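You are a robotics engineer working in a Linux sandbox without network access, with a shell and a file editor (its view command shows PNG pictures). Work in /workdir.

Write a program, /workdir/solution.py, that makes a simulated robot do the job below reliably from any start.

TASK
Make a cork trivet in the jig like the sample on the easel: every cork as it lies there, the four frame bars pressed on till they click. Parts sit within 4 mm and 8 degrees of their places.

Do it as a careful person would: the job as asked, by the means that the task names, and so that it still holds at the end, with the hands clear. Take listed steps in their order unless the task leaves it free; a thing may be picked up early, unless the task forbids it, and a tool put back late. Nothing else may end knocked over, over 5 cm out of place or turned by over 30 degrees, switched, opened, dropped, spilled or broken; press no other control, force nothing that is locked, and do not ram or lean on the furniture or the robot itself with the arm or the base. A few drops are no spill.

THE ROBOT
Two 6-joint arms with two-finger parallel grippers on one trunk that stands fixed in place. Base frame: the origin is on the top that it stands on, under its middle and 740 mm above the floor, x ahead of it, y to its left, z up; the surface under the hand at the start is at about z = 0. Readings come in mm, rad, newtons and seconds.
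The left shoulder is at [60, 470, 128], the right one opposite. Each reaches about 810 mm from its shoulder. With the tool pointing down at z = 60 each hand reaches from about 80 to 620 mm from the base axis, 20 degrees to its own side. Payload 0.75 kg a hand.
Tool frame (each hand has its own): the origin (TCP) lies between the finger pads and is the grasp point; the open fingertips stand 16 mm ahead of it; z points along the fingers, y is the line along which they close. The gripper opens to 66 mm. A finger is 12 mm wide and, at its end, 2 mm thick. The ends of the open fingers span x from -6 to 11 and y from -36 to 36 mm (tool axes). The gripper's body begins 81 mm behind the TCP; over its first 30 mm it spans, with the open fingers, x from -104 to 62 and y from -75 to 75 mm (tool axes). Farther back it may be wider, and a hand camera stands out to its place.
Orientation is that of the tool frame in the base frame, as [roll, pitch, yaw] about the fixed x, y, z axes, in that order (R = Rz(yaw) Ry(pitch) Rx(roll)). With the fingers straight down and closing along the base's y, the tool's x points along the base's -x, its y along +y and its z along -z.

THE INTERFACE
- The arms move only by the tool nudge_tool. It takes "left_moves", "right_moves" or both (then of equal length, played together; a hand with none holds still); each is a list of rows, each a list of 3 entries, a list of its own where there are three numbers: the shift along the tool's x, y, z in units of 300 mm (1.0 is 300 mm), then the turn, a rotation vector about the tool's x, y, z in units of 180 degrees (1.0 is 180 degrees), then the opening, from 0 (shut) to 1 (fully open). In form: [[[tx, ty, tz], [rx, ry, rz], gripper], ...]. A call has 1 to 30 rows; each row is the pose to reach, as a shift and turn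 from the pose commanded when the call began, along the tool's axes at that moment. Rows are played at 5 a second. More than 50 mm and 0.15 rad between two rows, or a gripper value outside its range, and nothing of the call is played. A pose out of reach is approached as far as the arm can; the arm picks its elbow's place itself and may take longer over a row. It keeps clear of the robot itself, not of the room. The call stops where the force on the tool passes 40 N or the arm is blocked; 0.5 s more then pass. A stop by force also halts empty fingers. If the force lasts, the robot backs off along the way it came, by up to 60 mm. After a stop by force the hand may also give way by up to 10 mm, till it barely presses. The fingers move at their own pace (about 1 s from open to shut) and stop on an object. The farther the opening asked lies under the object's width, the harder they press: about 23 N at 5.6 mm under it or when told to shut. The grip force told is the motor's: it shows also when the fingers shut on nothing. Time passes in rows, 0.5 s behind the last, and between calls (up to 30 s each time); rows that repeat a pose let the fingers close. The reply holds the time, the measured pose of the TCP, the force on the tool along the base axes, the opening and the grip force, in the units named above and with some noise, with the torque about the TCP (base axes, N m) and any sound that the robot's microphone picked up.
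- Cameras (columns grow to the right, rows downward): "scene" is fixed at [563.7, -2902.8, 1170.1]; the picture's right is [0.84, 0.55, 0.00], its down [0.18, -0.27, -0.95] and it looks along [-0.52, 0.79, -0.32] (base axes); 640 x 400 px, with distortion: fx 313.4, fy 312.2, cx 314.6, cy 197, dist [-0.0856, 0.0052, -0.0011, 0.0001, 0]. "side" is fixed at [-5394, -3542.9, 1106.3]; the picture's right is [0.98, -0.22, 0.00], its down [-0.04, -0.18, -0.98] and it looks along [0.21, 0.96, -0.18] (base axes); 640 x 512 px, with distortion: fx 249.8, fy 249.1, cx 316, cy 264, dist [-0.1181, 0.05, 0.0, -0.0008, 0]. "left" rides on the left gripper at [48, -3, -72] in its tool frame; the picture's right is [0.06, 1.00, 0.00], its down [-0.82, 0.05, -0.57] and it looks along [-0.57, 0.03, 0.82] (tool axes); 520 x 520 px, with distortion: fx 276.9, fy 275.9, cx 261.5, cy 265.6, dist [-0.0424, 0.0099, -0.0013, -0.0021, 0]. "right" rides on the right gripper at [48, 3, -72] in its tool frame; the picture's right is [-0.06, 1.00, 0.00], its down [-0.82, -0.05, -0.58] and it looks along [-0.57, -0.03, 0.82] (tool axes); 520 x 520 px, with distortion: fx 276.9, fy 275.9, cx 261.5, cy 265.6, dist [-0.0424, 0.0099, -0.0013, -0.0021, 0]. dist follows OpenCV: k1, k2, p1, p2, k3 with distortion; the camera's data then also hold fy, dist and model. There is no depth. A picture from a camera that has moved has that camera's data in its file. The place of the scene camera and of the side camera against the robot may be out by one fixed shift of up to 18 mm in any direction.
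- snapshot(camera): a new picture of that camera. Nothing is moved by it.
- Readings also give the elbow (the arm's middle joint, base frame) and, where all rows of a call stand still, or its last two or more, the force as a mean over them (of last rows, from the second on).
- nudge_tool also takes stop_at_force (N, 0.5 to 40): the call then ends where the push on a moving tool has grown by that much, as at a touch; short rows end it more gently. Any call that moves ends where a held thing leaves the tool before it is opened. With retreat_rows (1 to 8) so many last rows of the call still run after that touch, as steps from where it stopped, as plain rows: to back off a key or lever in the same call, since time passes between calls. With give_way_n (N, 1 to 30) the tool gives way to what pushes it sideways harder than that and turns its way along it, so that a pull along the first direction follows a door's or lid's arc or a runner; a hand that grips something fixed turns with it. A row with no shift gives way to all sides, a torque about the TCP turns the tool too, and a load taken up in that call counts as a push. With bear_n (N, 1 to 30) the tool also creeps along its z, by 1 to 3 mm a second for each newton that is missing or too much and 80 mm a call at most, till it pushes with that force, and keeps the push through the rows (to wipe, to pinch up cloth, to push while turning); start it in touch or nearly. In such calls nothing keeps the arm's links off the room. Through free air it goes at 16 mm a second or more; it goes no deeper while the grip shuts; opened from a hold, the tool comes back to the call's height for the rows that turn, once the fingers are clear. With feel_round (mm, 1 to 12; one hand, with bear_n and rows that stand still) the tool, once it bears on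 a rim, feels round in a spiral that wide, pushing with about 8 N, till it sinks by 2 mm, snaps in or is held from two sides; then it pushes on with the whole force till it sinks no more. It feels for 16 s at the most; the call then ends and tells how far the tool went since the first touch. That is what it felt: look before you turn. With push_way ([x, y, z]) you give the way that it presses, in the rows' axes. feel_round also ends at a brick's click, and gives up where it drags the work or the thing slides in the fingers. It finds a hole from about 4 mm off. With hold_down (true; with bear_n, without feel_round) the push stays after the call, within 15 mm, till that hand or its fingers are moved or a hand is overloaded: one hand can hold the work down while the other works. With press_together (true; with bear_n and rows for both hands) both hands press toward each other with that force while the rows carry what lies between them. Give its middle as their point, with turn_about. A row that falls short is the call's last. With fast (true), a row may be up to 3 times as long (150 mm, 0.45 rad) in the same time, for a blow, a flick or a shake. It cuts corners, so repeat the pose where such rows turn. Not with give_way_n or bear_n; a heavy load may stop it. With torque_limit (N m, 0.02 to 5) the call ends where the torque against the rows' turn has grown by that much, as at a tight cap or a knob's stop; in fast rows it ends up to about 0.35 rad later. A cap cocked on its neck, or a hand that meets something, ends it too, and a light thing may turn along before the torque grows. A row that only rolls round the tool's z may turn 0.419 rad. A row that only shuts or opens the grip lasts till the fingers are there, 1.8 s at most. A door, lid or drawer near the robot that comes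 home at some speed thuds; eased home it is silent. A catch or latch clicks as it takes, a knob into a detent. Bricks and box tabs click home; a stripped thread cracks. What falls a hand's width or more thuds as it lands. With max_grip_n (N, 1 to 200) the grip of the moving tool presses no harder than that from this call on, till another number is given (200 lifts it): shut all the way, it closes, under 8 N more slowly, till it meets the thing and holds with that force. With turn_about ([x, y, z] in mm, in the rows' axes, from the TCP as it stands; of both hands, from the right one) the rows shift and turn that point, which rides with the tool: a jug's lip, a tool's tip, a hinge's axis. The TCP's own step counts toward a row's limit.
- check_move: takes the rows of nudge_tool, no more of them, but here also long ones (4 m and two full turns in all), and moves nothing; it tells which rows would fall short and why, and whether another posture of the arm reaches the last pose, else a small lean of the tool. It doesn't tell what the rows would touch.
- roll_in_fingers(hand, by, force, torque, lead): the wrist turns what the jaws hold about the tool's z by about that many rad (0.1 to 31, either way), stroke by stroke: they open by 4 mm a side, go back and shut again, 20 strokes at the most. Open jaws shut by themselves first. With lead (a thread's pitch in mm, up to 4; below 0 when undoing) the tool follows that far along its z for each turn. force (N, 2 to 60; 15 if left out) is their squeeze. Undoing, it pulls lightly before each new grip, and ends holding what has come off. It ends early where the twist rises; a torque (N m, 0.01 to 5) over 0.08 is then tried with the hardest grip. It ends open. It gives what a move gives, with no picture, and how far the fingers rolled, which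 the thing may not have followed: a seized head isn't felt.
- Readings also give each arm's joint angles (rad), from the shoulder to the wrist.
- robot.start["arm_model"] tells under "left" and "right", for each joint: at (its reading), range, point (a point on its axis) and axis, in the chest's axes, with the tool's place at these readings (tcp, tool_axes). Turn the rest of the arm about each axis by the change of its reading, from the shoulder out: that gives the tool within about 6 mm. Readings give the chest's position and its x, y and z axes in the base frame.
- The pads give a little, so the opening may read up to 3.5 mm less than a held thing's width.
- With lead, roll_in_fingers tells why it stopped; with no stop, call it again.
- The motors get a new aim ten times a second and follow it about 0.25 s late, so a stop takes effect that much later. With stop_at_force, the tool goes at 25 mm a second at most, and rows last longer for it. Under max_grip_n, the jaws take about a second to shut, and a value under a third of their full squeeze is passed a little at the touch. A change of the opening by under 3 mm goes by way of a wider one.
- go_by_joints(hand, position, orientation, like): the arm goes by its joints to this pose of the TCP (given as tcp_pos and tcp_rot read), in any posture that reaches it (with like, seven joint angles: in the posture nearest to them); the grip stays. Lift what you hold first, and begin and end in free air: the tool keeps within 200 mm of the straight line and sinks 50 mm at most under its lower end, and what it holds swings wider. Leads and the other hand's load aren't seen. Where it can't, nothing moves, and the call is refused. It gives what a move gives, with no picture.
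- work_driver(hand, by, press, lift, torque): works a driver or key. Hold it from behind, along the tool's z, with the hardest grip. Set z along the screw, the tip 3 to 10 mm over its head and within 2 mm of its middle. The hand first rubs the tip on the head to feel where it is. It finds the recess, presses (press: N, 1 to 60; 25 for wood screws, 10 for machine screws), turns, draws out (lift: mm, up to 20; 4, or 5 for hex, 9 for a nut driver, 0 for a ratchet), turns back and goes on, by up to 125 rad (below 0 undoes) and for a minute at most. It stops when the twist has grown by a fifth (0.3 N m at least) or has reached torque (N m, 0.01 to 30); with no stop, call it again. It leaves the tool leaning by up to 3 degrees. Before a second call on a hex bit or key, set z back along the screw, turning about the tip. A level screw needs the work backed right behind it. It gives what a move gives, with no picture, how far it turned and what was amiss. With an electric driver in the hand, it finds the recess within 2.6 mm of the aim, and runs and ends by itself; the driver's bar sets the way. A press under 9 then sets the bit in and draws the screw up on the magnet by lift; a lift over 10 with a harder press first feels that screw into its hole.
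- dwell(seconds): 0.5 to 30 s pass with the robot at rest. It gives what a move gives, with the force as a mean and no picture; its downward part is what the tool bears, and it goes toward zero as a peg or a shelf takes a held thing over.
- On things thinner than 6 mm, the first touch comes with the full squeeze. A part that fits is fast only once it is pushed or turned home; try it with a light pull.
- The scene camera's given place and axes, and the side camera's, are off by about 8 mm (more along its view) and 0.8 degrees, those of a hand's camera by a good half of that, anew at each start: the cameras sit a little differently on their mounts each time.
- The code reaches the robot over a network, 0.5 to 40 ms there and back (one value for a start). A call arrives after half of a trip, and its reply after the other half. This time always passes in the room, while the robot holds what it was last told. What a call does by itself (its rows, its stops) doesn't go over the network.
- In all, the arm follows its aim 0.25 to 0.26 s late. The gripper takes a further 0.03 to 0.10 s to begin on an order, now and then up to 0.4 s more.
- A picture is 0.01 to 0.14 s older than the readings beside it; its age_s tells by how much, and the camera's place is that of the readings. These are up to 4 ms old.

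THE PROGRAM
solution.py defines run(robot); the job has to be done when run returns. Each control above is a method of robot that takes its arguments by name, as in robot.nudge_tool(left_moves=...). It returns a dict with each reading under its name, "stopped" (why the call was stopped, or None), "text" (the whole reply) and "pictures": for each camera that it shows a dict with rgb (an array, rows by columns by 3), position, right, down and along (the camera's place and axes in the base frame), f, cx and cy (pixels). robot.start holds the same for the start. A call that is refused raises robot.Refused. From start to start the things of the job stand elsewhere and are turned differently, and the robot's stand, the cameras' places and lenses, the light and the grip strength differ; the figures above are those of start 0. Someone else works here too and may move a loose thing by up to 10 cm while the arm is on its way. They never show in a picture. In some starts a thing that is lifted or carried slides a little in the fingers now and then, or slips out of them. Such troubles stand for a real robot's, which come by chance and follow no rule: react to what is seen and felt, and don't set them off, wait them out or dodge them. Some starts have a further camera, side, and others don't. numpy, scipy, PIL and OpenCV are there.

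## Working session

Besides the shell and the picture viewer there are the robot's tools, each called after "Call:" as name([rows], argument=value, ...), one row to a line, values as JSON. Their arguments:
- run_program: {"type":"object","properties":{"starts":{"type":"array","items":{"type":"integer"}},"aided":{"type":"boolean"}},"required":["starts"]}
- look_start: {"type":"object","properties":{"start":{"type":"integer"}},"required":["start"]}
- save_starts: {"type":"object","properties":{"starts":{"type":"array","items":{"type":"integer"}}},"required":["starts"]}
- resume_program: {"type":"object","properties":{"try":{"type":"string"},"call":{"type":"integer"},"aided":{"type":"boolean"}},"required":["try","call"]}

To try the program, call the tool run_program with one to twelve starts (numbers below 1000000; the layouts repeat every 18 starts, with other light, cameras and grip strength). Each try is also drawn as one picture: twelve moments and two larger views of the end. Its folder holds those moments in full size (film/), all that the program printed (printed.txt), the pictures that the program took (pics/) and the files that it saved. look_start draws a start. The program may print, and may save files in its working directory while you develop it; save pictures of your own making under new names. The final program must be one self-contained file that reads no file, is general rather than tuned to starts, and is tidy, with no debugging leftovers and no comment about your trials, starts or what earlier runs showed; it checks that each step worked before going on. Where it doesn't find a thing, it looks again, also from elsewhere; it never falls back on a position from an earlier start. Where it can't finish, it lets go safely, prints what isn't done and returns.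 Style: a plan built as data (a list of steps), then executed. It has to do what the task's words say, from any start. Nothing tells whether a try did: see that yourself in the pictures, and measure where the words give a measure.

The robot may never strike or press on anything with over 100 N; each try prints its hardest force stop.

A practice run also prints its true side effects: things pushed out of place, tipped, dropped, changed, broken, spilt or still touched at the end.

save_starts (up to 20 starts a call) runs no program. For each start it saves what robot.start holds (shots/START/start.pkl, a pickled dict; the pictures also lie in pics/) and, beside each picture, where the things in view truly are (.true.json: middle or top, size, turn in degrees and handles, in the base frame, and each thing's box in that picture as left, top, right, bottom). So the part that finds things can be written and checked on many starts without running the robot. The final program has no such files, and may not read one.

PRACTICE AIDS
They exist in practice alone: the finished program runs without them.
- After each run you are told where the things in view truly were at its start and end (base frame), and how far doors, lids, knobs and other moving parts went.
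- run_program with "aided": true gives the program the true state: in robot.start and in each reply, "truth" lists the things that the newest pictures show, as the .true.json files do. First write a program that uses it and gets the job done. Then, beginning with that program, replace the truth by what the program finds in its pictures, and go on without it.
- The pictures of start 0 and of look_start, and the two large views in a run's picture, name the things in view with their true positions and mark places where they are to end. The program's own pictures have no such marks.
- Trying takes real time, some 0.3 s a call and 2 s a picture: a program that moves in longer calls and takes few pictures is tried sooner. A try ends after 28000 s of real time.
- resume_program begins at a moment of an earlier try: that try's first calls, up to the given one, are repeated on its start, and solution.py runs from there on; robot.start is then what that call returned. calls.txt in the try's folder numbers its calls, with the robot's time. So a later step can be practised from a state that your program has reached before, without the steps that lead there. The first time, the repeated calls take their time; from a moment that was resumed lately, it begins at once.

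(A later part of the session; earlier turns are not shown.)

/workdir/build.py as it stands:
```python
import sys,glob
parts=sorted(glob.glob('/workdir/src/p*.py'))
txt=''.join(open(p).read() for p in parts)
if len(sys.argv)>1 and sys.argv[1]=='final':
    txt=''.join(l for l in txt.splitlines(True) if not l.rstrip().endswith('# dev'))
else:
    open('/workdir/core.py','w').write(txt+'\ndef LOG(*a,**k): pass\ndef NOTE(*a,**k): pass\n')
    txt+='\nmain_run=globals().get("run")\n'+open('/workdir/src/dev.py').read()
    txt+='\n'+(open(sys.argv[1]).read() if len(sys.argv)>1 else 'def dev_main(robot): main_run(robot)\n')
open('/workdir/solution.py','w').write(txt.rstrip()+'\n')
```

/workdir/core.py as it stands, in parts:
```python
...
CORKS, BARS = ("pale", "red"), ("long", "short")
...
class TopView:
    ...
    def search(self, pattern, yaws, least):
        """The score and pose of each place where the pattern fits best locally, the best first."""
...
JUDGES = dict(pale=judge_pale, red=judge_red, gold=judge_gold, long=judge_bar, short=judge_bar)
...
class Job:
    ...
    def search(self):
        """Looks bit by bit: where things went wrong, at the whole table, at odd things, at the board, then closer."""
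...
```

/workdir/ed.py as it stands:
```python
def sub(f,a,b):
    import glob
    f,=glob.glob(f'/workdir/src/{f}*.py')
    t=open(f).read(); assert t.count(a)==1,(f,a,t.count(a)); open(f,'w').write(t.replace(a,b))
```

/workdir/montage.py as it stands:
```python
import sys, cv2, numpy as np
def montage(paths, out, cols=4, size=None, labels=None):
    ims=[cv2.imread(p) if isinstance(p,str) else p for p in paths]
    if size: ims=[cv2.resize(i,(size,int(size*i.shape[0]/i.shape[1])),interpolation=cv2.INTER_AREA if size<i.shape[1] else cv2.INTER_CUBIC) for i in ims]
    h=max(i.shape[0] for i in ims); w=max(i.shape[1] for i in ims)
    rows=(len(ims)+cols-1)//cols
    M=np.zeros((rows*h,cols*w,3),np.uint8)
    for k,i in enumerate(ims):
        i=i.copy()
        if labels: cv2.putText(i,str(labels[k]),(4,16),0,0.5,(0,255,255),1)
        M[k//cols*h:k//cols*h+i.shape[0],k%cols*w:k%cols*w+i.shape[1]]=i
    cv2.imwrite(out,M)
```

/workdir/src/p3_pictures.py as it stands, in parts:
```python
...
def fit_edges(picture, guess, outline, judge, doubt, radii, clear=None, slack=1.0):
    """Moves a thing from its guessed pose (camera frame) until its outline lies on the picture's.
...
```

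```bash
cd /workdir; python - <<'E'
from ed import sub
sub('p7_','''    fits = []
    for guess in guesses:
        fits.append(fit_edges(picture, guess, outline, JUDGES[kind], doubt, (7, 4, 2), slack=1.3 if kind in BARS else 1))
''','''    fits, slack = [], 1.3 if kind in BARS else 1.0
    for guess in guesses:
        fits.append(fit_edges(picture, guess, outline, JUDGES[kind], doubt, (7, 4, 2), slack=slack))
''')
E
python build.py; python - <<'E'
import glob,re,numpy as np
for d in sorted(glob.glob('/workdir/runs/03[2389]_start*/log.txt')):
    L=open(d).read().split('\n'); out={'lying':[],'seated':[]}
    for k,l in enumerate(L):
        m=re.search(r'measure (pale|red) (\d+) \[(.*?)\]',l)
        if not m: continue
        v=np.array([float(x) for x in m.group(3).split()])
        if np.isnan(v[0]): out['seated'].append(min(v[4:]))
        elif not np.isnan(v[2]) and min(v[:2])>0.7: out['lying'].append(min(v[4:]))
    print(d[14:-8],*[f"{k} n{len(v)} med {np.median(v):.2f} p10 {np.percentile(v,10):.2f} low {np.sum(np.array(v)<=0.4)}" for k,v in out.items()],sep=' | ')
E
```

```text
032_start270 | lying n13 med 0.75 p10 0.59 low 0 | seated n37 med 0.92 p10 0.52 low 1
032_start289 | lying n13 med 0.79 p10 0.62 low 0 | seated n36 med 0.90 p10 0.56 low 0
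032_start315 | lying n20 med 0.88 p10 0.62 low 0 | seated n42 med 0.92 p10 0.54 low 3
032_start334 | lying n17 med 1.00 p10 0.62 low 0 | seated n61 med 0.83 p10 0.00 low 12
032_start353 | lying n22 med 0.96 p10 0.58 low 0 | seated n36 med 0.88 p10 0.50 low 0
032_start372 | lying n18 med 0.94 p10 0.64 low 0 | seated n40 med 0.92 p10 0.45 low 4
033_start393 | lying n21 med 1.00 p10 0.58 low 0 | seated n36 med 0.88 p10 0.56 low 0
033_start412 | lying n8 med 0.60 p10 0.54 low 0 | seated n36 med 0.92 p10 0.58 low 0
033_start431 | lying n18 med 1.00 p10 0.60 low 0 | seated n36 med 0.94 p10 0.54 low 0
033_start445 | lying n23 med 0.92 p10 0.62 low 0 | seated n37 med 0.92 p10 0.52 low 1
033_start464 | lying n13 med 0.71 p10 0.58 low 0 | seated n39 med 0.92 p10 0.54 low 0
033_start470 | lying n24 med 1.00 p10 0.68 low 0 | seated n37 med 0.92 p10 0.50 low 1
038_start1066 | lying n38 med 0.92 p10 0.62 low 1 | seated n240 med 0.88 p10 0.50 low 10
038_start334 | lying n14 med 0.73 p10 0.54 low 0 | seated n36 med 0.92 p10 0.50 low 0
038_start489 | lying n14 med 0.96 p10 0.55 low 0 | seated n68 med 0.78 p10 0.39 low 8
038_start509 | lying n12 med 0.88 p10 0.60 low 0 | seated n52 med 0.83 p10 0.50 low 4
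038_start525 | lying n21 med 1.00 p10 0.58 low 0 | seated n36 med 0.94 p10 0.56 low 0
038_start548 | lying n14 med 0.79 p10 0.62 low 0 | seated n60 med 0.88 p10 0.50 low 0
039_start1066 | lying n24 med 1.00 p10 0.62 low 0 | seated n60 med 0.92 p10 0.50 low 0
039_start601 | lying n12 med 0.65 p10 0.50 low 0 | seated n60 med 0.88 p10 0.58 low 0
039_start614 | lying n24 med 1.00 p10 0.62 low 0 | seated n38 med 0.90 p10 0.49 low 2
039_start627 | lying n18 med 0.75 p10 0.61 low 0 | seated n36 med 0.90 p10 0.52 low 0
039_start640 | lying n14 med 0.85 p10 0.62 low 0 | seated n36 med 0.92 p10 0.58 low 0
039_start653 | lying n13 med 0.88 p10 0.69 low 0 | seated n36 med 0.90 p10 0.50 low 0
```

```bash
cd /workdir; python build.py final; python -c "import ast;ast.parse(open('solution.py').read())"; grep -nE "LOG|NOTE|dump|# dev|pickle|truth" solution.py; awk 'length>120' solution.py; cp solution.py final_040.py; cp -r src src_040; wc -l solution.py
```

```text
2115 solution.py
```

Call:
run_program(starts=[1079,1092,1105,1118,1131,1144])

```text
start 1079: the program ran to its end; ended at 725 s after 492 calls; force stops 0; side effects: none; picture: runs/040_start1079/film.png
truly, at the start (base frame, mm): pale cork middle [281.0, 214.0, 18.0], turned 9.0 degrees; red cork middle [299.0, -316.0, 18.0], turned -33.0 degrees; pale cork middle [271.0, 277.0, 18.0], turned 9.0 degrees; pale cork middle [261.0, 340.0, 18.0], turned 9.0 degrees; red cork middle [334.0, -263.0, 18.0], turned -33.0 degrees; pale cork middle [251.0, 404.0, 18.0], turned 9.0 degrees; pale cork middle [225.0, 205.0, 18.0], turned 9.0 degrees; red cork middle [252.0, -285.0, 18.0], turned -33.0 degrees; pale cork middle [216.0, 269.0, 18.0], turned 9.0 degrees; pale cork middle [206.0, 332.0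, 18.0], turned 9.0 degrees; red cork middle [287.0, -232.0, 18.0], turned -33.0 degrees; pale cork middle [196.0, 395.0, 18.0], turned 9.0 degrees; gold capped cork middle [206.0, -151.0, 14.0], turned 44.0 degrees; long frame bar middle [547.0, 249.0, 8.0], turned 93.0 degrees; long frame bar middle [349.0, 326.0, 8.0], turned 91.0 degrees; short frame bar middle [304.0, -425.0, 8.0], turned -92.0 degrees
truly, at the end (base frame, mm): pale cork middle [317.0, 37.0, 20.0], turned 0.0 degrees; red cork middle [308.0, -23.0, 20.0], turned 91.0 degrees; pale cork middle [308.0, -47.0, 20.0], turned -90.0 degrees; pale cork middle [234.0, -2.0, 20.0], turned -90.0 degrees; red cork middle [234.0, 22.0, 20.0], turned -90.0 degrees; pale cork middle [308.0, 1.0, 20.0], turned 90.0 degrees; pale cork middle [234.0, 47.0, 20.0], turned 90.0 degrees; red cork middle [248.0, -37.0, 20.0], turned 0.0 degrees; pale cork middle [224.0, -37.0, 20.0], turned 0.0 degrees; pale cork middle [268.0, 37.0, 20.0], turned 0.0 degrees; red cork middle [293.0, 37.0, 20.0], turned 0.0 degrees; pale cork middle [273.0, -36.0, 20.0], turned 0.0 degrees; gold capped cork middle [271.0, 0.0, 22.0], turned 29.0 degrees; long frame bar middle [340.0, -1.0, 16.0], turned 90.0 degrees; long frame bar middle [202.0, -1.0, 16.0], turned -90.0 degrees; short frame bar middle [271.0, -69.0, 16.0], turned -90.0 degrees
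Trouble with setting the right bar on its pegs: the part is not where it was.
The trivet is finished.

start 1092: the program ran to its end; ended at 668 s after 466 calls; force stops 0; side effects: none; picture: runs/040_start1092/film.png
truly, at the start (base frame, mm): pale cork middle [220.0, 216.0, 18.0], turned -20.0 degrees; pale cork middle [242.0, 276.0, 18.0], turned -20.0 degrees; pale cork middle [264.0, 336.0, 18.0], turned -20.0 degrees; long frame bar middle [398.0, 186.0, 8.0], turned 6.0 degrees; long frame bar middle [407.0, 363.0, 8.0], turned 94.0 degrees; short frame bar middle [358.0, -204.0, 8.0], turned 110.0 degrees; short frame bar middle [285.0, -359.0, 8.0], turned 113.0 degrees; sample trivet middle [445.0, -7.0, 98.0], turned -101.0 degrees; trivet board middle [220.0, 0.0, 12.0], turned -90.0 degrees; cork rest middle [205.0, 256.0, 5.0], turned -110.0 degrees; cork rest middle [176.0, -197.0, 5.0], turned -112.0 degrees
truly, at the end (base frame, mm): pale cork middle [268.0, 36.0, 20.0], turned 0.0 degrees; red cork middle [258.0, -23.0, 20.0], turned -90.0 degrees; pale cork middle [174.0, -37.0, 20.0], turned 0.0 degrees; pale cork middle [218.0, 36.0, 20.0], turned 0.0 degrees; red cork middle [184.0, 23.0, 20.0], turned -90.0 degrees; pale cork middle [222.0, -37.0, 20.0], turned -180.0 degrees; pale cork middle [183.0, 47.0, 20.0], turned 90.0 degrees; red cork middle [199.0, -37.0, 20.0], turned 180.0 degrees; pale cork middle [258.0, -48.0, 20.0], turned -90.0 degrees; pale cork middle [183.0, -3.0, 20.0], turned 90.0 degrees; red cork middle [244.0, 36.0, 20.0], turned -180.0 degrees; pale cork middle [258.0, 1.0, 20.0], turned -90.0 degrees; gold capped cork middle [220.0, 0.0, 22.0], turned -27.0 degrees; long frame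 bar middle [290.0, -1.0, 16.0], turned 90.0 degrees; long frame bar middle [152.0, -1.0, 16.0], turned 90.0 degrees; short frame bar middle [221.0, 68.0, 16.0], turned 90.0 degrees
The trivet is finished.

start 1105: the program ran to its end; ended at 725 s after 465 calls; force stops 0; side effects: none; picture: runs/040_start1105/film.png
truly, at the start (base frame, mm): pale cork middle [307.0, 308.0, 18.0], turned 8.0 degrees; red cork middle [346.0, -203.0, 18.0], turned -21.0 degrees; pale cork middle [298.0, 371.0, 18.0], turned 8.0 degrees; pale cork middle [289.0, 434.0, 18.0], turned 8.0 degrees; red cork middle [368.0, -144.0, 18.0], turned -21.0 degrees; pale cork middle [280.0, 498.0, 18.0], turned 8.0 degrees; pale cork middle [251.0, 300.0, 18.0], turned 8.0 degrees; red cork middle [293.0, -183.0, 18.0], turned -21.0 degrees; pale cork middle [242.0, 363.0, 18.0], turned 8.0 degrees; pale cork middle [233.0, 427.0, 18.0], turned 8.0 degrees; red cork middle [316.0, -124.0, 18.0], turned -21.0 degrees; pale cork middle [224.0, 490.0, 18.0], turned 8.0 degrees; gold capped cork middle [441.0, -186.0, 14.0], turned -145.0 degrees; long frame bar middle [423.0, 400.0, 8.0], turned -112.0 degrees; long frame bar middle [588.0, 373.0, 8.0], turned 155.0 degrees; short frame bar middle [515.0, -179.0, 8.0], turned 180.0 degrees
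truly, at the end (base frame, mm): pale cork middle [367.0, 136.0, 20.0], turned 0.0 degrees; red cork middle [358.0, 77.0, 20.0], turned 90.0 degrees; pale cork middle [358.0, 52.0, 20.0], turned 90.0 degrees; pale cork middle [319.0, 136.0, 20.0], turned 0.0 degrees; red cork middle [283.0, 121.0, 20.0], turned 90.0 degrees; pale cork middle [321.0, 62.0, 20.0], turned 0.0 degrees; pale cork middle [283.0, 146.0, 20.0], turned 90.0 degrees; red cork middle [298.0, 62.0, 20.0], turned 0.0 degrees; pale cork middle [273.0, 62.0, 20.0], turned 0.0 degrees; pale cork middle [284.0, 98.0, 20.0], turned -90.0 degrees; red cork middle [343.0, 136.0, 20.0], turned 180.0 degrees; pale cork middle [358.0, 101.0, 20.0], turned -90.0 degrees; gold capped cork middle [319.0, 99.0, 22.0], turned 50.0 degrees; long frame bar middle [389.0, 99.0, 16.0], turned 90.0 degrees; long frame bar middle [251.0, 99.0, 16.0], turned -90.0 degrees; short frame bar middle [320.0, 30.0, 16.0], turned -90.0 degrees
The trivet is finished.

start 1118: the program ran to its end; ended at 689 s after 475 calls; force stops 0; side effects: none; picture: runs/040_start1118/film.png
truly, at the start (base frame, mm): pale cork middle [263.0, 235.0, 18.0], turned 0.0 degrees; red cork middle [277.0, -154.0, 18.0], turned 19.0 degrees; pale cork middle [263.0, 299.0, 18.0], turned 0.0 degrees; pale cork middle [263.0, 363.0, 18.0], turned 0.0 degrees; red cork middle [256.0, -94.0, 18.0], turned 19.0 degrees; pale cork middle [262.0, 427.0, 18.0], turned 0.0 degrees; pale cork middle [207.0, 235.0, 18.0], turned 0.0 degrees; red cork middle [224.0, -173.0, 18.0], turned 19.0 degrees; pale cork middle [207.0, 299.0, 18.0], turned 0.0 degrees; pale cork middle [207.0, 363.0, 18.0], turned 0.0 degrees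; red cork middle [203.0, -112.0, 18.0], turned 19.0 degrees; pale cork middle [206.0, 427.0, 18.0], turned 0.0 degrees; gold capped cork middle [155.0, -314.0, 14.0], turned -134.0 degrees; long frame bar middle [472.0, 269.0, 8.0], turned 65.0 degrees; long frame bar middle [430.0, 445.0, 8.0], turned -109.0 degrees; short frame bar middle [352.0, -150.0, 8.0], turned 12.0 degrees
truly, at the end (base frame, mm): pale cork middle [317.0, 86.0, 20.0], turned -180.0 degrees; red cork middle [249.0, 13.0, 20.0], turned -180.0 degrees; pale cork middle [307.0, 3.0, 20.0], turned 90.0 degrees; pale cork middle [268.0, 86.0, 20.0], turned 0.0 degrees; red cork middle [293.0, 86.0, 20.0], turned 0.0 degrees; pale cork middle [272.0, 13.0, 20.0], turned 0.0 degrees; pale cork middle [233.0, 96.0, 20.0], turned 90.0 degrees; red cork middle [307.0, 26.0, 20.0], turned 90.0 degrees; pale cork middle [224.0, 13.0, 20.0], turned -180.0 degrees; pale cork middle [233.0, 47.0, 20.0], turned -90.0 degrees; red cork middle [233.0, 71.0, 20.0], turned 90.0 degrees; pale cork middle [307.0, 51.0, 20.0], turned -90.0 degrees; gold capped cork middle [271.0, 49.0, 22.0], turned 32.0 degrees; long frame bar middle [340.0, 49.0, 16.0], turned 90.0 degrees; long frame bar middle [202.0, 49.0, 16.0], turned -90.0 degrees; short frame bar middle [270.0, 118.0, 16.0], turned 90.0 degrees
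The trivet is finished.

start 1131: the program ran to its end; ended at 938 s after 586 calls; force stops 0; side effects: none; picture: runs/040_start1131/film.png
truly, at the start (base frame, mm): pale cork middle [335.0, 251.0, 18.0], turned -14.0 degrees; red cork middle [226.0, -210.0, 18.0], turned -9.0 degrees; pale cork middle [350.0, 313.0, 18.0], turned -14.0 degrees; pale cork middle [365.0, 376.0, 18.0], turned -14.0 degrees; red cork middle [236.0, -147.0, 18.0], turned -9.0 degrees; pale cork middle [381.0, 438.0, 18.0], turned -14.0 degrees; pale cork middle [280.0, 265.0, 18.0], turned -14.0 degrees; red cork middle [171.0, -201.0, 18.0], turned -9.0 degrees; pale cork middle [296.0, 327.0, 18.0], turned -14.0 degrees; pale cork middle [311.0, 389.0, 18.0], turned -14.0 degrees; red cork middle [181.0, -138.0, 18.0], turned -9.0 degrees; pale cork middle [326.0, 451.0, 18.0], turned -14.0 degrees; gold capped cork middle [344.0, -309.0, 14.0], turned -90.0 degrees; long frame bar middle [622.0, 223.0, 8.0], turned 76.0 degrees; long frame bar middle [503.0, 288.0, 8.0], turned -56.0 degrees; short frame bar middle [229.0, -376.0, 8.0], turned 0.0 degrees
truly, at the end (base frame, mm): pale cork middle [367.0, 87.0, 20.0], turned -180.0 degrees; red cork middle [298.0, 14.0, 20.0], turned 180.0 degrees; pale cork middle [274.0, 14.0, 20.0], turned -180.0 degrees; pale cork middle [318.0, 87.0, 20.0], turned 0.0 degrees; red cork middle [344.0, 87.0, 20.0], turned -180.0 degrees; pale cork middle [322.0, 14.0, 20.0], turned 180.0 degrees; pale cork middle [284.0, 98.0, 20.0], turned 89.0 degrees; red cork middle [357.0, 28.0, 20.0], turned 90.0 degrees; pale cork middle [357.0, 4.0, 20.0], turned -90.0 degrees; pale cork middle [284.0, 48.0, 20.0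], turned 90.0 degrees; red cork middle [284.0, 73.0, 20.0], turned 90.0 degrees; pale cork middle [357.0, 52.0, 20.0], turned 90.0 degrees; gold capped cork middle [320.0, 50.0, 22.0], turned 106.0 degrees; long frame bar middle [390.0, 51.0, 16.0], turned 90.0 degrees; long frame bar middle [252.0, 51.0, 16.0], turned 90.0 degrees; short frame bar middle [321.0, -18.0, 16.0], turned -90.0 degrees
Trouble with setting the far bar on its pegs: the left arm fell short: stopped in row 9 (left hand): the held thing left the tool; the commanded pose is now the measured one.
The trivet is finished.

start 1144: the program ran to its end; ended at 701 s after 468 calls; force stops 0; side effects: none; picture: runs/040_start1144/film.png
truly, at the start (base frame, mm): pale cork middle [316.0, 149.0, 18.0], turned 4.0 degrees; red cork middle [372.0, -322.0, 18.0], turned 1.0 degrees; pale cork middle [311.0, 213.0, 18.0], turned 4.0 degrees; pale cork middle [306.0, 277.0, 18.0], turned 4.0 degrees; red cork middle [371.0, -258.0, 18.0], turned 1.0 degrees; pale cork middle [301.0, 341.0, 18.0], turned 4.0 degrees; pale cork middle [260.0, 145.0, 18.0], turned 4.0 degrees; red cork middle [316.0, -322.0, 18.0], turned 1.0 degrees; pale cork middle [255.0, 209.0, 18.0], turned 4.0 degrees; red cork middle [315.0, -258.0, 18.0], turned 1.0 degrees; gold capped cork middle [484.0, -396.0, 14.0], turned 129.0 degrees; long frame bar middle [578.0, 142.0, 8.0], turned -2.0 degrees; long frame bar middle [462.0, 293.0, 8.0], turned -157.0 degrees; short frame bar middle [131.0, -277.0, 8.0], turned -133.0 degrees; short frame bar middle [479.0, -267.0, 8.0], turned 163.0 degrees; cork rest middle [281.0, 243.0, 5.0], turned -86.0 degrees
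truly, at the end (base frame, mm): pale cork middle [367.0, -13.0, 20.0], turned 0.0 degrees; red cork middle [358.0, -72.0, 20.0], turned -90.0 degrees; pale cork middle [358.0, -98.0, 20.0], turned -90.0 degrees; pale cork middle [319.0, -12.0, 20.0], turned 180.0 degrees; red cork middle [283.0, -27.0, 20.0], turned -90.0 degrees; pale cork middle [323.0, -87.0, 20.0], turned 180.0 degrees; pale cork middle [283.0, -3.0, 20.0], turned 90.0 degrees; red cork middle [297.0, -87.0, 20.0], turned 0.0 degrees; pale cork middle [274.0, -87.0, 20.0], turned 0.0 degrees; pale cork middle [283.0, -51.0, 20.0], turned -90.0 degrees; red cork middle [343.0, -12.0, 20.0], turned 0.0 degrees; pale cork middle [358.0, -47.0, 20.0], turned -90.0 degrees; gold capped cork middle [321.0, -50.0, 22.0], turned 175.0 degrees; long frame bar middle [390.0, -50.0, 16.0], turned -90.0 degrees; long frame bar middle [252.0, -50.0, 16.0], turned -90.0 degrees; short frame bar middle [321.0, -119.0, 16.0], turned -90.0 degrees
The trivet is finished.
```

```bash
cd /workdir; cmp solution.py final_040.py && echo same; ls runs/040_start1131 runs/040_start1131/film | head -40; python - <<'E'
import glob,cv2,numpy as np
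for d in sorted(glob.glob('/workdir/runs/040_*')):
    im=cv2.imread(d+'/film.png'); print(d,im.shape)
E
```

```text
same
runs/040_start1131:
calls.txt
film
film.png
pics
printed.txt
solution.py

runs/040_start1131/film:
00_0s.png
01_38s.png
02_88s.png
03_116s.png
04_168s.png
05_232s.png
06_322s.png
07_443s.png
08_609s.png
09_718s.png
10_842s.png
11_938s.png
/workdir/runs/040_start1079 (1000, 1280, 3)
/workdir/runs/040_start1092 (1000, 1280, 3)
/workdir/runs/040_start1105 (1000, 1280, 3)
/workdir/runs/040_start1118 (1000, 1280, 3)
/workdir/runs/040_start1131 (1000, 1280, 3)
/workdir/runs/040_start1144 (1000, 1280, 3)
```

View /workdir/runs/040_start1131/film.png

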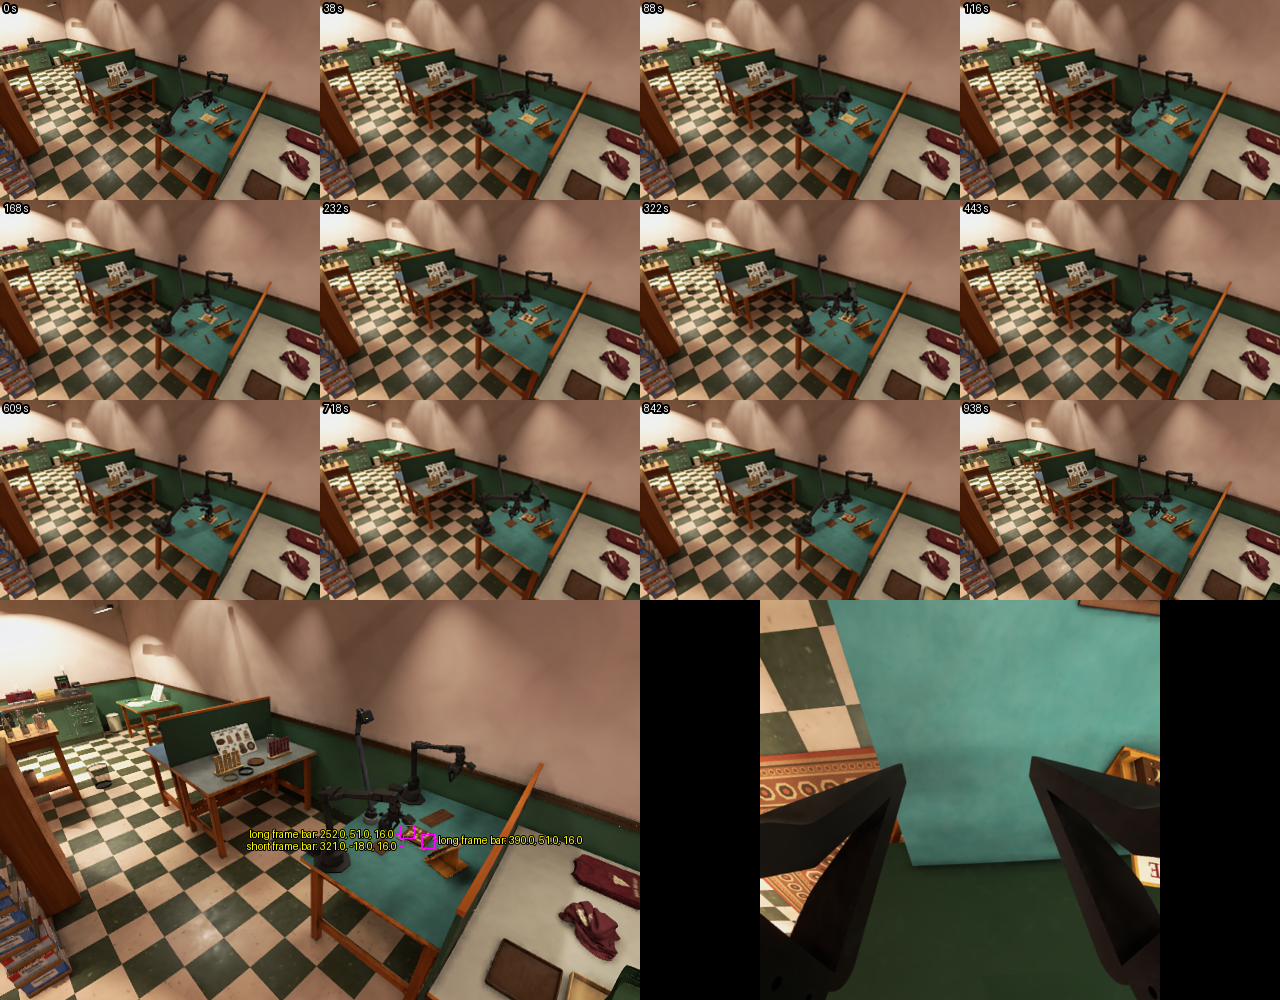

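Call:
run_program(starts=[1157,1170,1183,1196,1209,1222])

```text
start 1157: the program ran to its end; ended at 700 s after 486 calls; force stops 0; side effects: none; picture: runs/041_start1157/film.png
truly, at the start (base frame, mm): pale cork middle [317.0, 254.0, 18.0], turned 11.0 degrees; red cork middle [213.0, -230.0, 18.0], turned -28.0 degrees; pale cork middle [305.0, 317.0, 18.0], turned 11.0 degrees; pale cork middle [293.0, 379.0, 18.0], turned 11.0 degrees; red cork middle [242.0, -173.0, 18.0], turned -28.0 degrees; pale cork middle [281.0, 442.0, 18.0], turned 11.0 degrees; pale cork middle [262.0, 243.0, 18.0], turned 11.0 degrees; red cork middle [163.0, -204.0, 18.0], turned -28.0 degrees; pale cork middle [250.0, 306.0, 18.0], turned 11.0 degrees; pale cork middle [238.0, 369.0, 18.0], turned 11.0 degrees; red cork middle [193.0, -147.0, 18.0], turned -28.0 degrees; pale cork middle [226.0, 432.0, 18.0], turned 11.0 degrees; gold capped cork middle [236.0, -391.0, 14.0], turned -152.0 degrees; long frame bar middle [557.0, 301.0, 8.0], turned -156.0 degrees; long frame bar middle [395.0, 338.0, 8.0], turned 105.0 degrees; short frame bar middle [488.0, -151.0, 8.0], turned -128.0 degrees
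truly, at the end (base frame, mm): pale cork middle [367.0, 85.0, 20.0], turned 0.0 degrees; red cork middle [357.0, 26.0, 20.0], turned 90.0 degrees; pale cork middle [357.0, 2.0, 20.0], turned -90.0 degrees; pale cork middle [284.0, 47.0, 20.0], turned 90.0 degrees; red cork middle [284.0, 72.0, 20.0], turned 90.0 degrees; pale cork middle [357.0, 50.0, 20.0], turned 90.0 degrees; pale cork middle [284.0, 96.0, 20.0], turned 89.0 degrees; red cork middle [297.0, 12.0, 20.0], turned 180.0 degrees; pale cork middle [273.0, 12.0, 20.0], turned 180.0 degrees; pale cork middle [318.0, 85.0, 20.0], turned 0.0 degrees; red cork middle [343.0, 85.0, 20.0], turned 0.0 degrees; pale cork middle [322.0, 13.0, 20.0], turned 0.0 degrees; gold capped cork middle [320.0, 49.0, 22.0], turned 42.0 degrees; long frame bar middle [251.0, 49.0, 16.0], turned -90.0 degrees; long frame bar middle [389.0, 49.0, 16.0], turned 90.0 degrees; short frame bar middle [320.0, 118.0, 16.0], turned -90.0 degrees
The trivet is finished.

start 1170: the program ran to its end; ended at 728 s after 488 calls; force stops 0; side effects: none; picture: runs/041_start1170/film.png
truly, at the start (base frame, mm): pale cork middle [304.0, 147.0, 18.0], turned 21.0 degrees; red cork middle [249.0, -292.0, 18.0], turned -13.0 degrees; pale cork middle [281.0, 207.0, 18.0], turned 21.0 degrees; pale cork middle [258.0, 267.0, 18.0], turned 21.0 degrees; red cork middle [264.0, -230.0, 18.0], turned -13.0 degrees; long frame bar middle [486.0, 343.0, 8.0], turned -20.0 degrees; long frame bar middle [483.0, 201.0, 8.0], turned 137.0 degrees; short frame bar middle [664.0, -230.0, 8.0], turned -138.0 degrees; short frame bar middle [374.0, -298.0, 8.0], turned -35.0 degrees; trivet board middle [320.0,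 -50.0, 12.0], turned -90.0 degrees; sample trivet middle [539.0, -46.0, 98.0], turned -101.0 degrees; cork rest middle [244.0, 227.0, 5.0], turned -69.0 degrees; cork rest middle [230.0, -255.0, 5.0], turned -103.0 degrees
truly, at the end (base frame, mm): pale cork middle [367.0, -13.0, 20.0], turned 0.0 degrees; red cork middle [297.0, -86.0, 20.0], turned -1.0 degrees; pale cork middle [357.0, -96.0, 20.0], turned -90.0 degrees; pale cork middle [283.0, -52.0, 20.0], turned -90.0 degrees; red cork middle [343.0, -13.0, 20.0], turned 0.0 degrees; pale cork middle [357.0, -48.0, 20.0], turned -90.0 degrees; red cork middle [357.0, -72.0, 20.0], turned -90.0 degrees; pale cork middle [274.0, -87.0, 20.0], turned 0.0 degrees; pale cork middle [319.0, -13.0, 20.0], turned 0.0 degrees; red cork middle [284.0, -27.0, 20.0], turned 90.0 degrees; pale cork middle [322.0, -86.0, 20.0], turned 180.0 degrees; gold capped cork middle [322.0, -48.0, 22.0], turned 126.0 degrees; long frame bar middle [252.0, -49.0, 16.0], turned 90.0 degrees; long frame bar middle [389.0, -50.0, 16.0], turned 90.0 degrees; short frame bar middle [320.0, -118.0, 16.0], turned 89.0 degrees; short frame bar middle [321.0, 19.0, 16.0], turned -91.0 degrees
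The trivet is finished.

start 1183: the program ran to its end; ended at 717 s after 494 calls; force stops 0; side effects: none; picture: runs/041_start1183/film.png
truly, at the start (base frame, mm): pale cork middle [293.0, 234.0, 18.0], turned -11.0 degrees; red cork middle [408.0, -238.0, 18.0], turned 21.0 degrees; pale cork middle [305.0, 297.0, 18.0], turned -11.0 degrees; pale cork middle [318.0, 359.0, 18.0], turned -11.0 degrees; red cork middle [385.0, -178.0, 18.0], turned 21.0 degrees; pale cork middle [330.0, 422.0, 18.0], turned -11.0 degrees; pale cork middle [238.0, 245.0, 18.0], turned -11.0 degrees; red cork middle [355.0, -257.0, 18.0], turned 21.0 degrees; pale cork middle [250.0, 308.0, 18.0], turned -11.0 degrees; pale cork middle [263.0, 370.0, 18.0], turned -11.0 degrees; red cork middle [333.0, -197.0, 18.0], turned 21.0 degrees; pale cork middle [275.0, 433.0, 18.0], turned -11.0 degrees; gold capped cork middle [491.0, -158.0, 14.0], turned 60.0 degrees; long frame bar middle [469.0, 230.0, 8.0], turned -56.0 degrees; long frame bar middle [603.0, 350.0, 8.0], turned 15.0 degrees; short frame bar middle [295.0, -352.0, 8.0], turned -118.0 degrees
truly, at the end (base frame, mm): pale cork middle [367.0, 86.0, 20.0], turned 0.0 degrees; red cork middle [298.0, 12.0, 20.0], turned -180.0 degrees; pale cork middle [274.0, 12.0, 20.0], turned -180.0 degrees; pale cork middle [318.0, 86.0, 20.0], turned 0.0 degrees; red cork middle [343.0, 86.0, 20.0], turned -180.0 degrees; pale cork middle [322.0, 12.0, 20.0], turned 180.0 degrees; pale cork middle [284.0, 96.0, 20.0], turned 90.0 degrees; red cork middle [358.0, 26.0, 20.0], turned 90.0 degrees; pale cork middle [358.0, 2.0, 20.0], turned -90.0 degrees; pale cork middle [284.0, 48.0, 20.0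], turned -90.0 degrees; red cork middle [284.0, 72.0, 20.0], turned 90.0 degrees; pale cork middle [358.0, 52.0, 20.0], turned -90.0 degrees; gold capped cork middle [321.0, 49.0, 22.0], turned 45.0 degrees; long frame bar middle [390.0, 49.0, 16.0], turned -90.0 degrees; long frame bar middle [252.0, 49.0, 16.0], turned 90.0 degrees; short frame bar middle [321.0, -20.0, 16.0], turned 90.0 degrees
The trivet is finished.

start 1196: the program ran to its end; ended at 687 s after 490 calls; force stops 0; side effects: none; picture: runs/041_start1196/film.png
truly, at the start (base frame, mm): pale cork middle [221.0, 149.0, 18.0], turned -2.0 degrees; red cork middle [294.0, -273.0, 18.0], turned 10.0 degrees; pale cork middle [223.0, 213.0, 18.0], turned -2.0 degrees; pale cork middle [225.0, 277.0, 18.0], turned -2.0 degrees; red cork middle [283.0, -210.0, 18.0], turned 10.0 degrees; pale cork middle [227.0, 341.0, 18.0], turned -2.0 degrees; long frame bar middle [377.0, 302.0, 8.0], turned -76.0 degrees; long frame bar middle [500.0, 236.0, 8.0], turned 153.0 degrees; short frame bar middle [517.0, -281.0, 8.0], turned 46.0 degrees; short frame bar middle [397.0, -306.0, 8.0], turned 50.0 degrees; sample trivet middle [518.0, -108.0, 98.0], turned -88.0 degrees; trivet board middle [270.0, 0.0, 12.0], turned -90.0 degrees; cork rest middle [262.0, -247.0, 5.0], turned -80.0 degrees; cork rest middle [196.0, 246.0, 5.0], turned -92.0 degrees
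truly, at the end (base frame, mm): pale cork middle [307.0, 2.0, 20.0], turned -90.0 degrees; red cork middle [248.0, -37.0, 20.0], turned 180.0 degrees; pale cork middle [272.0, -37.0, 20.0], turned 0.0 degrees; pale cork middle [233.0, 46.0, 20.0], turned -90.0 degrees; red cork middle [293.0, 36.0, 20.0], turned 0.0 degrees; pale cork middle [308.0, -48.0, 20.0], turned -90.0 degrees; pale cork middle [233.0, -2.0, 20.0], turned -90.0 degrees; red cork middle [307.0, -24.0, 20.0], turned 90.0 degrees; pale cork middle [317.0, 36.0, 20.0], turned 0.0 degrees; pale cork middle [224.0, -37.0, 20.0], turned 180.0 degrees; red cork middle [234.0, 21.0, 20.0], turned 90.0 degrees; pale cork middle [268.0, 36.0, 20.0], turned -180.0 degrees; gold capped cork middle [272.0, 0.0, 22.0], turned -67.0 degrees; long frame bar middle [201.0, -1.0, 16.0], turned 90.0 degrees; long frame bar middle [339.0, -1.0, 16.0], turned 90.0 degrees; short frame bar middle [270.0, -70.0, 16.0], turned 90.0 degrees
The trivet is finished.

start 1209: the program ran to its end; ended at 701 s after 474 calls; force stops 0; side effects: none; picture: runs/041_start1209/film.png
truly, at the start (base frame, mm): pale cork middle [233.0, 286.0, 18.0], turned -7.0 degrees; red cork middle [332.0, -212.0, 18.0], turned -31.0 degrees; pale cork middle [241.0, 349.0, 18.0], turned -7.0 degrees; pale cork middle [249.0, 413.0, 18.0], turned -7.0 degrees; red cork middle [365.0, -157.0, 18.0], turned -31.0 degrees; pale cork middle [258.0, 476.0, 18.0], turned -7.0 degrees; pale cork middle [178.0, 293.0, 18.0], turned -7.0 degrees; red cork middle [284.0, -183.0, 18.0], turned -31.0 degrees; pale cork middle [186.0, 356.0, 18.0], turned -7.0 degrees; pale cork middle [194.0, 420.0, 18.0], turned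 -7.0 degrees; red cork middle [317.0, -128.0, 18.0], turned -31.0 degrees; pale cork middle [202.0, 483.0, 18.0], turned -7.0 degrees; gold capped cork middle [112.0, 66.0, 14.0], turned 77.0 degrees; long frame bar middle [345.0, 438.0, 8.0], turned -93.0 degrees; long frame bar middle [532.0, 349.0, 8.0], turned 59.0 degrees; short frame bar middle [355.0, -47.0, 8.0], turned -85.0 degrees
truly, at the end (base frame, mm): pale cork middle [367.0, 136.0, 20.0], turned 0.0 degrees; red cork middle [357.0, 77.0, 20.0], turned 90.0 degrees; pale cork middle [274.0, 63.0, 20.0], turned 180.0 degrees; pale cork middle [318.0, 136.0, 20.0], turned 0.0 degrees; red cork middle [283.0, 122.0, 20.0], turned 90.0 degrees; pale cork middle [322.0, 63.0, 20.0], turned 0.0 degrees; pale cork middle [283.0, 146.0, 20.0], turned 90.0 degrees; red cork middle [298.0, 63.0, 20.0], turned 0.0 degrees; pale cork middle [357.0, 52.0, 20.0], turned -90.0 degrees; pale cork middle [283.0, 97.0, 20.0], turned -90.0 degrees; red cork middle [343.0, 136.0, 20.0], turned 180.0 degrees; pale cork middle [356.0, 101.0, 20.0], turned -90.0 degrees; gold capped cork middle [321.0, 99.0, 22.0], turned 1.0 degrees; long frame bar middle [251.0, 99.0, 16.0], turned 90.0 degrees; long frame bar middle [389.0, 99.0, 16.0], turned -90.0 degrees; short frame bar middle [320.0, 168.0, 16.0], turned -90.0 degrees
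The trivet is finished.

start 1222: the program ran to its end; ended at 721 s after 482 calls; force stops 0; side effects: none; picture: runs/041_start1222/film.png
truly, at the start (base frame, mm): pale cork middle [357.0, 249.0, 18.0], turned 15.0 degrees; red cork middle [333.0, -158.0, 18.0], turned -29.0 degrees; pale cork middle [341.0, 311.0, 18.0], turned 15.0 degrees; pale cork middle [324.0, 373.0, 18.0], turned 15.0 degrees; red cork middle [364.0, -102.0, 18.0], turned -29.0 degrees; pale cork middle [307.0, 434.0, 18.0], turned 15.0 degrees; pale cork middle [303.0, 234.0, 18.0], turned 15.0 degrees; red cork middle [284.0, -131.0, 18.0], turned -29.0 degrees; pale cork middle [287.0, 296.0, 18.0], turned 15.0 degrees; pale cork middle [270.0, 358.0, 18.0], turned 15.0 degrees; red cork middle [315.0, -75.0, 18.0], turned -29.0 degrees; pale cork middle [253.0, 420.0, 18.0], turned 15.0 degrees; long frame bar middle [567.0, 318.0, 8.0], turned -88.0 degrees; long frame bar middle [498.0, 373.0, 8.0], turned -110.0 degrees; short frame bar middle [498.0, -171.0, 8.0], turned -98.0 degrees; short frame bar middle [578.0, -74.0, 8.0], turned 108.0 degrees
truly, at the end (base frame, mm): pale cork middle [367.0, 136.0, 20.0], turned 0.0 degrees; red cork middle [358.0, 76.0, 20.0], turned 90.0 degrees; pale cork middle [358.0, 52.0, 20.0], turned -90.0 degrees; pale cork middle [284.0, 97.0, 20.0], turned -90.0 degrees; red cork middle [284.0, 121.0, 20.0], turned 90.0 degrees; pale cork middle [358.0, 101.0, 20.0], turned 90.0 degrees; pale cork middle [284.0, 146.0, 20.0], turned -90.0 degrees; red cork middle [298.0, 63.0, 20.0], turned 0.0 degrees; pale cork middle [274.0, 63.0, 20.0], turned 0.0 degrees; pale cork middle [319.0, 136.0, 20.0], turned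 0.0 degrees; red cork middle [343.0, 136.0, 20.0], turned 180.0 degrees; pale cork middle [323.0, 63.0, 20.0], turned -180.0 degrees; gold capped cork middle [321.0, 99.0, 22.0], turned 142.0 degrees; long frame bar middle [390.0, 99.0, 16.0], turned 90.0 degrees; long frame bar middle [252.0, 99.0, 16.0], turned -90.0 degrees; short frame bar middle [321.0, 30.0, 16.0], turned 90.0 degrees
The trivet is finished.
```

```bash
cd /workdir; python - <<'E'
import glob,cv2,json,numpy as np
from montage import montage
ims=[];lab=[]
for d in sorted(glob.glob('runs/04[01]_start*')):
    P=sorted(glob.glob(d+'/pics/*.png'),key=lambda p:int(p.split('/')[-1].split('_')[0]))
    P=[p for p in P if 'scene' not in p and 'side' not in p]
    # the early picture with the most wine red in its middle part that also shows the white sign
    def score(p):
        im=cv2.imread(p).astype(float)+1; b,g,r=im[...,0],im[...,1],im[...,2]
        return min(((g/r<0.55)&(b>0.95*g)&(r>70)).sum(),4*((g>170)&(b>0.85*g)&(r>0.95*g)).sum())
    s=max(P[2:22],key=score)
    for p,t in ((P[-3],'end'),(s,'sample')):
        ims.append(cv2.imread(p)); lab.append(d.split('start')[1]+' '+t)
montage(ims,'v/a.png',cols=6,size=330,labels=lab)
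E
```

```text
(no output)
```

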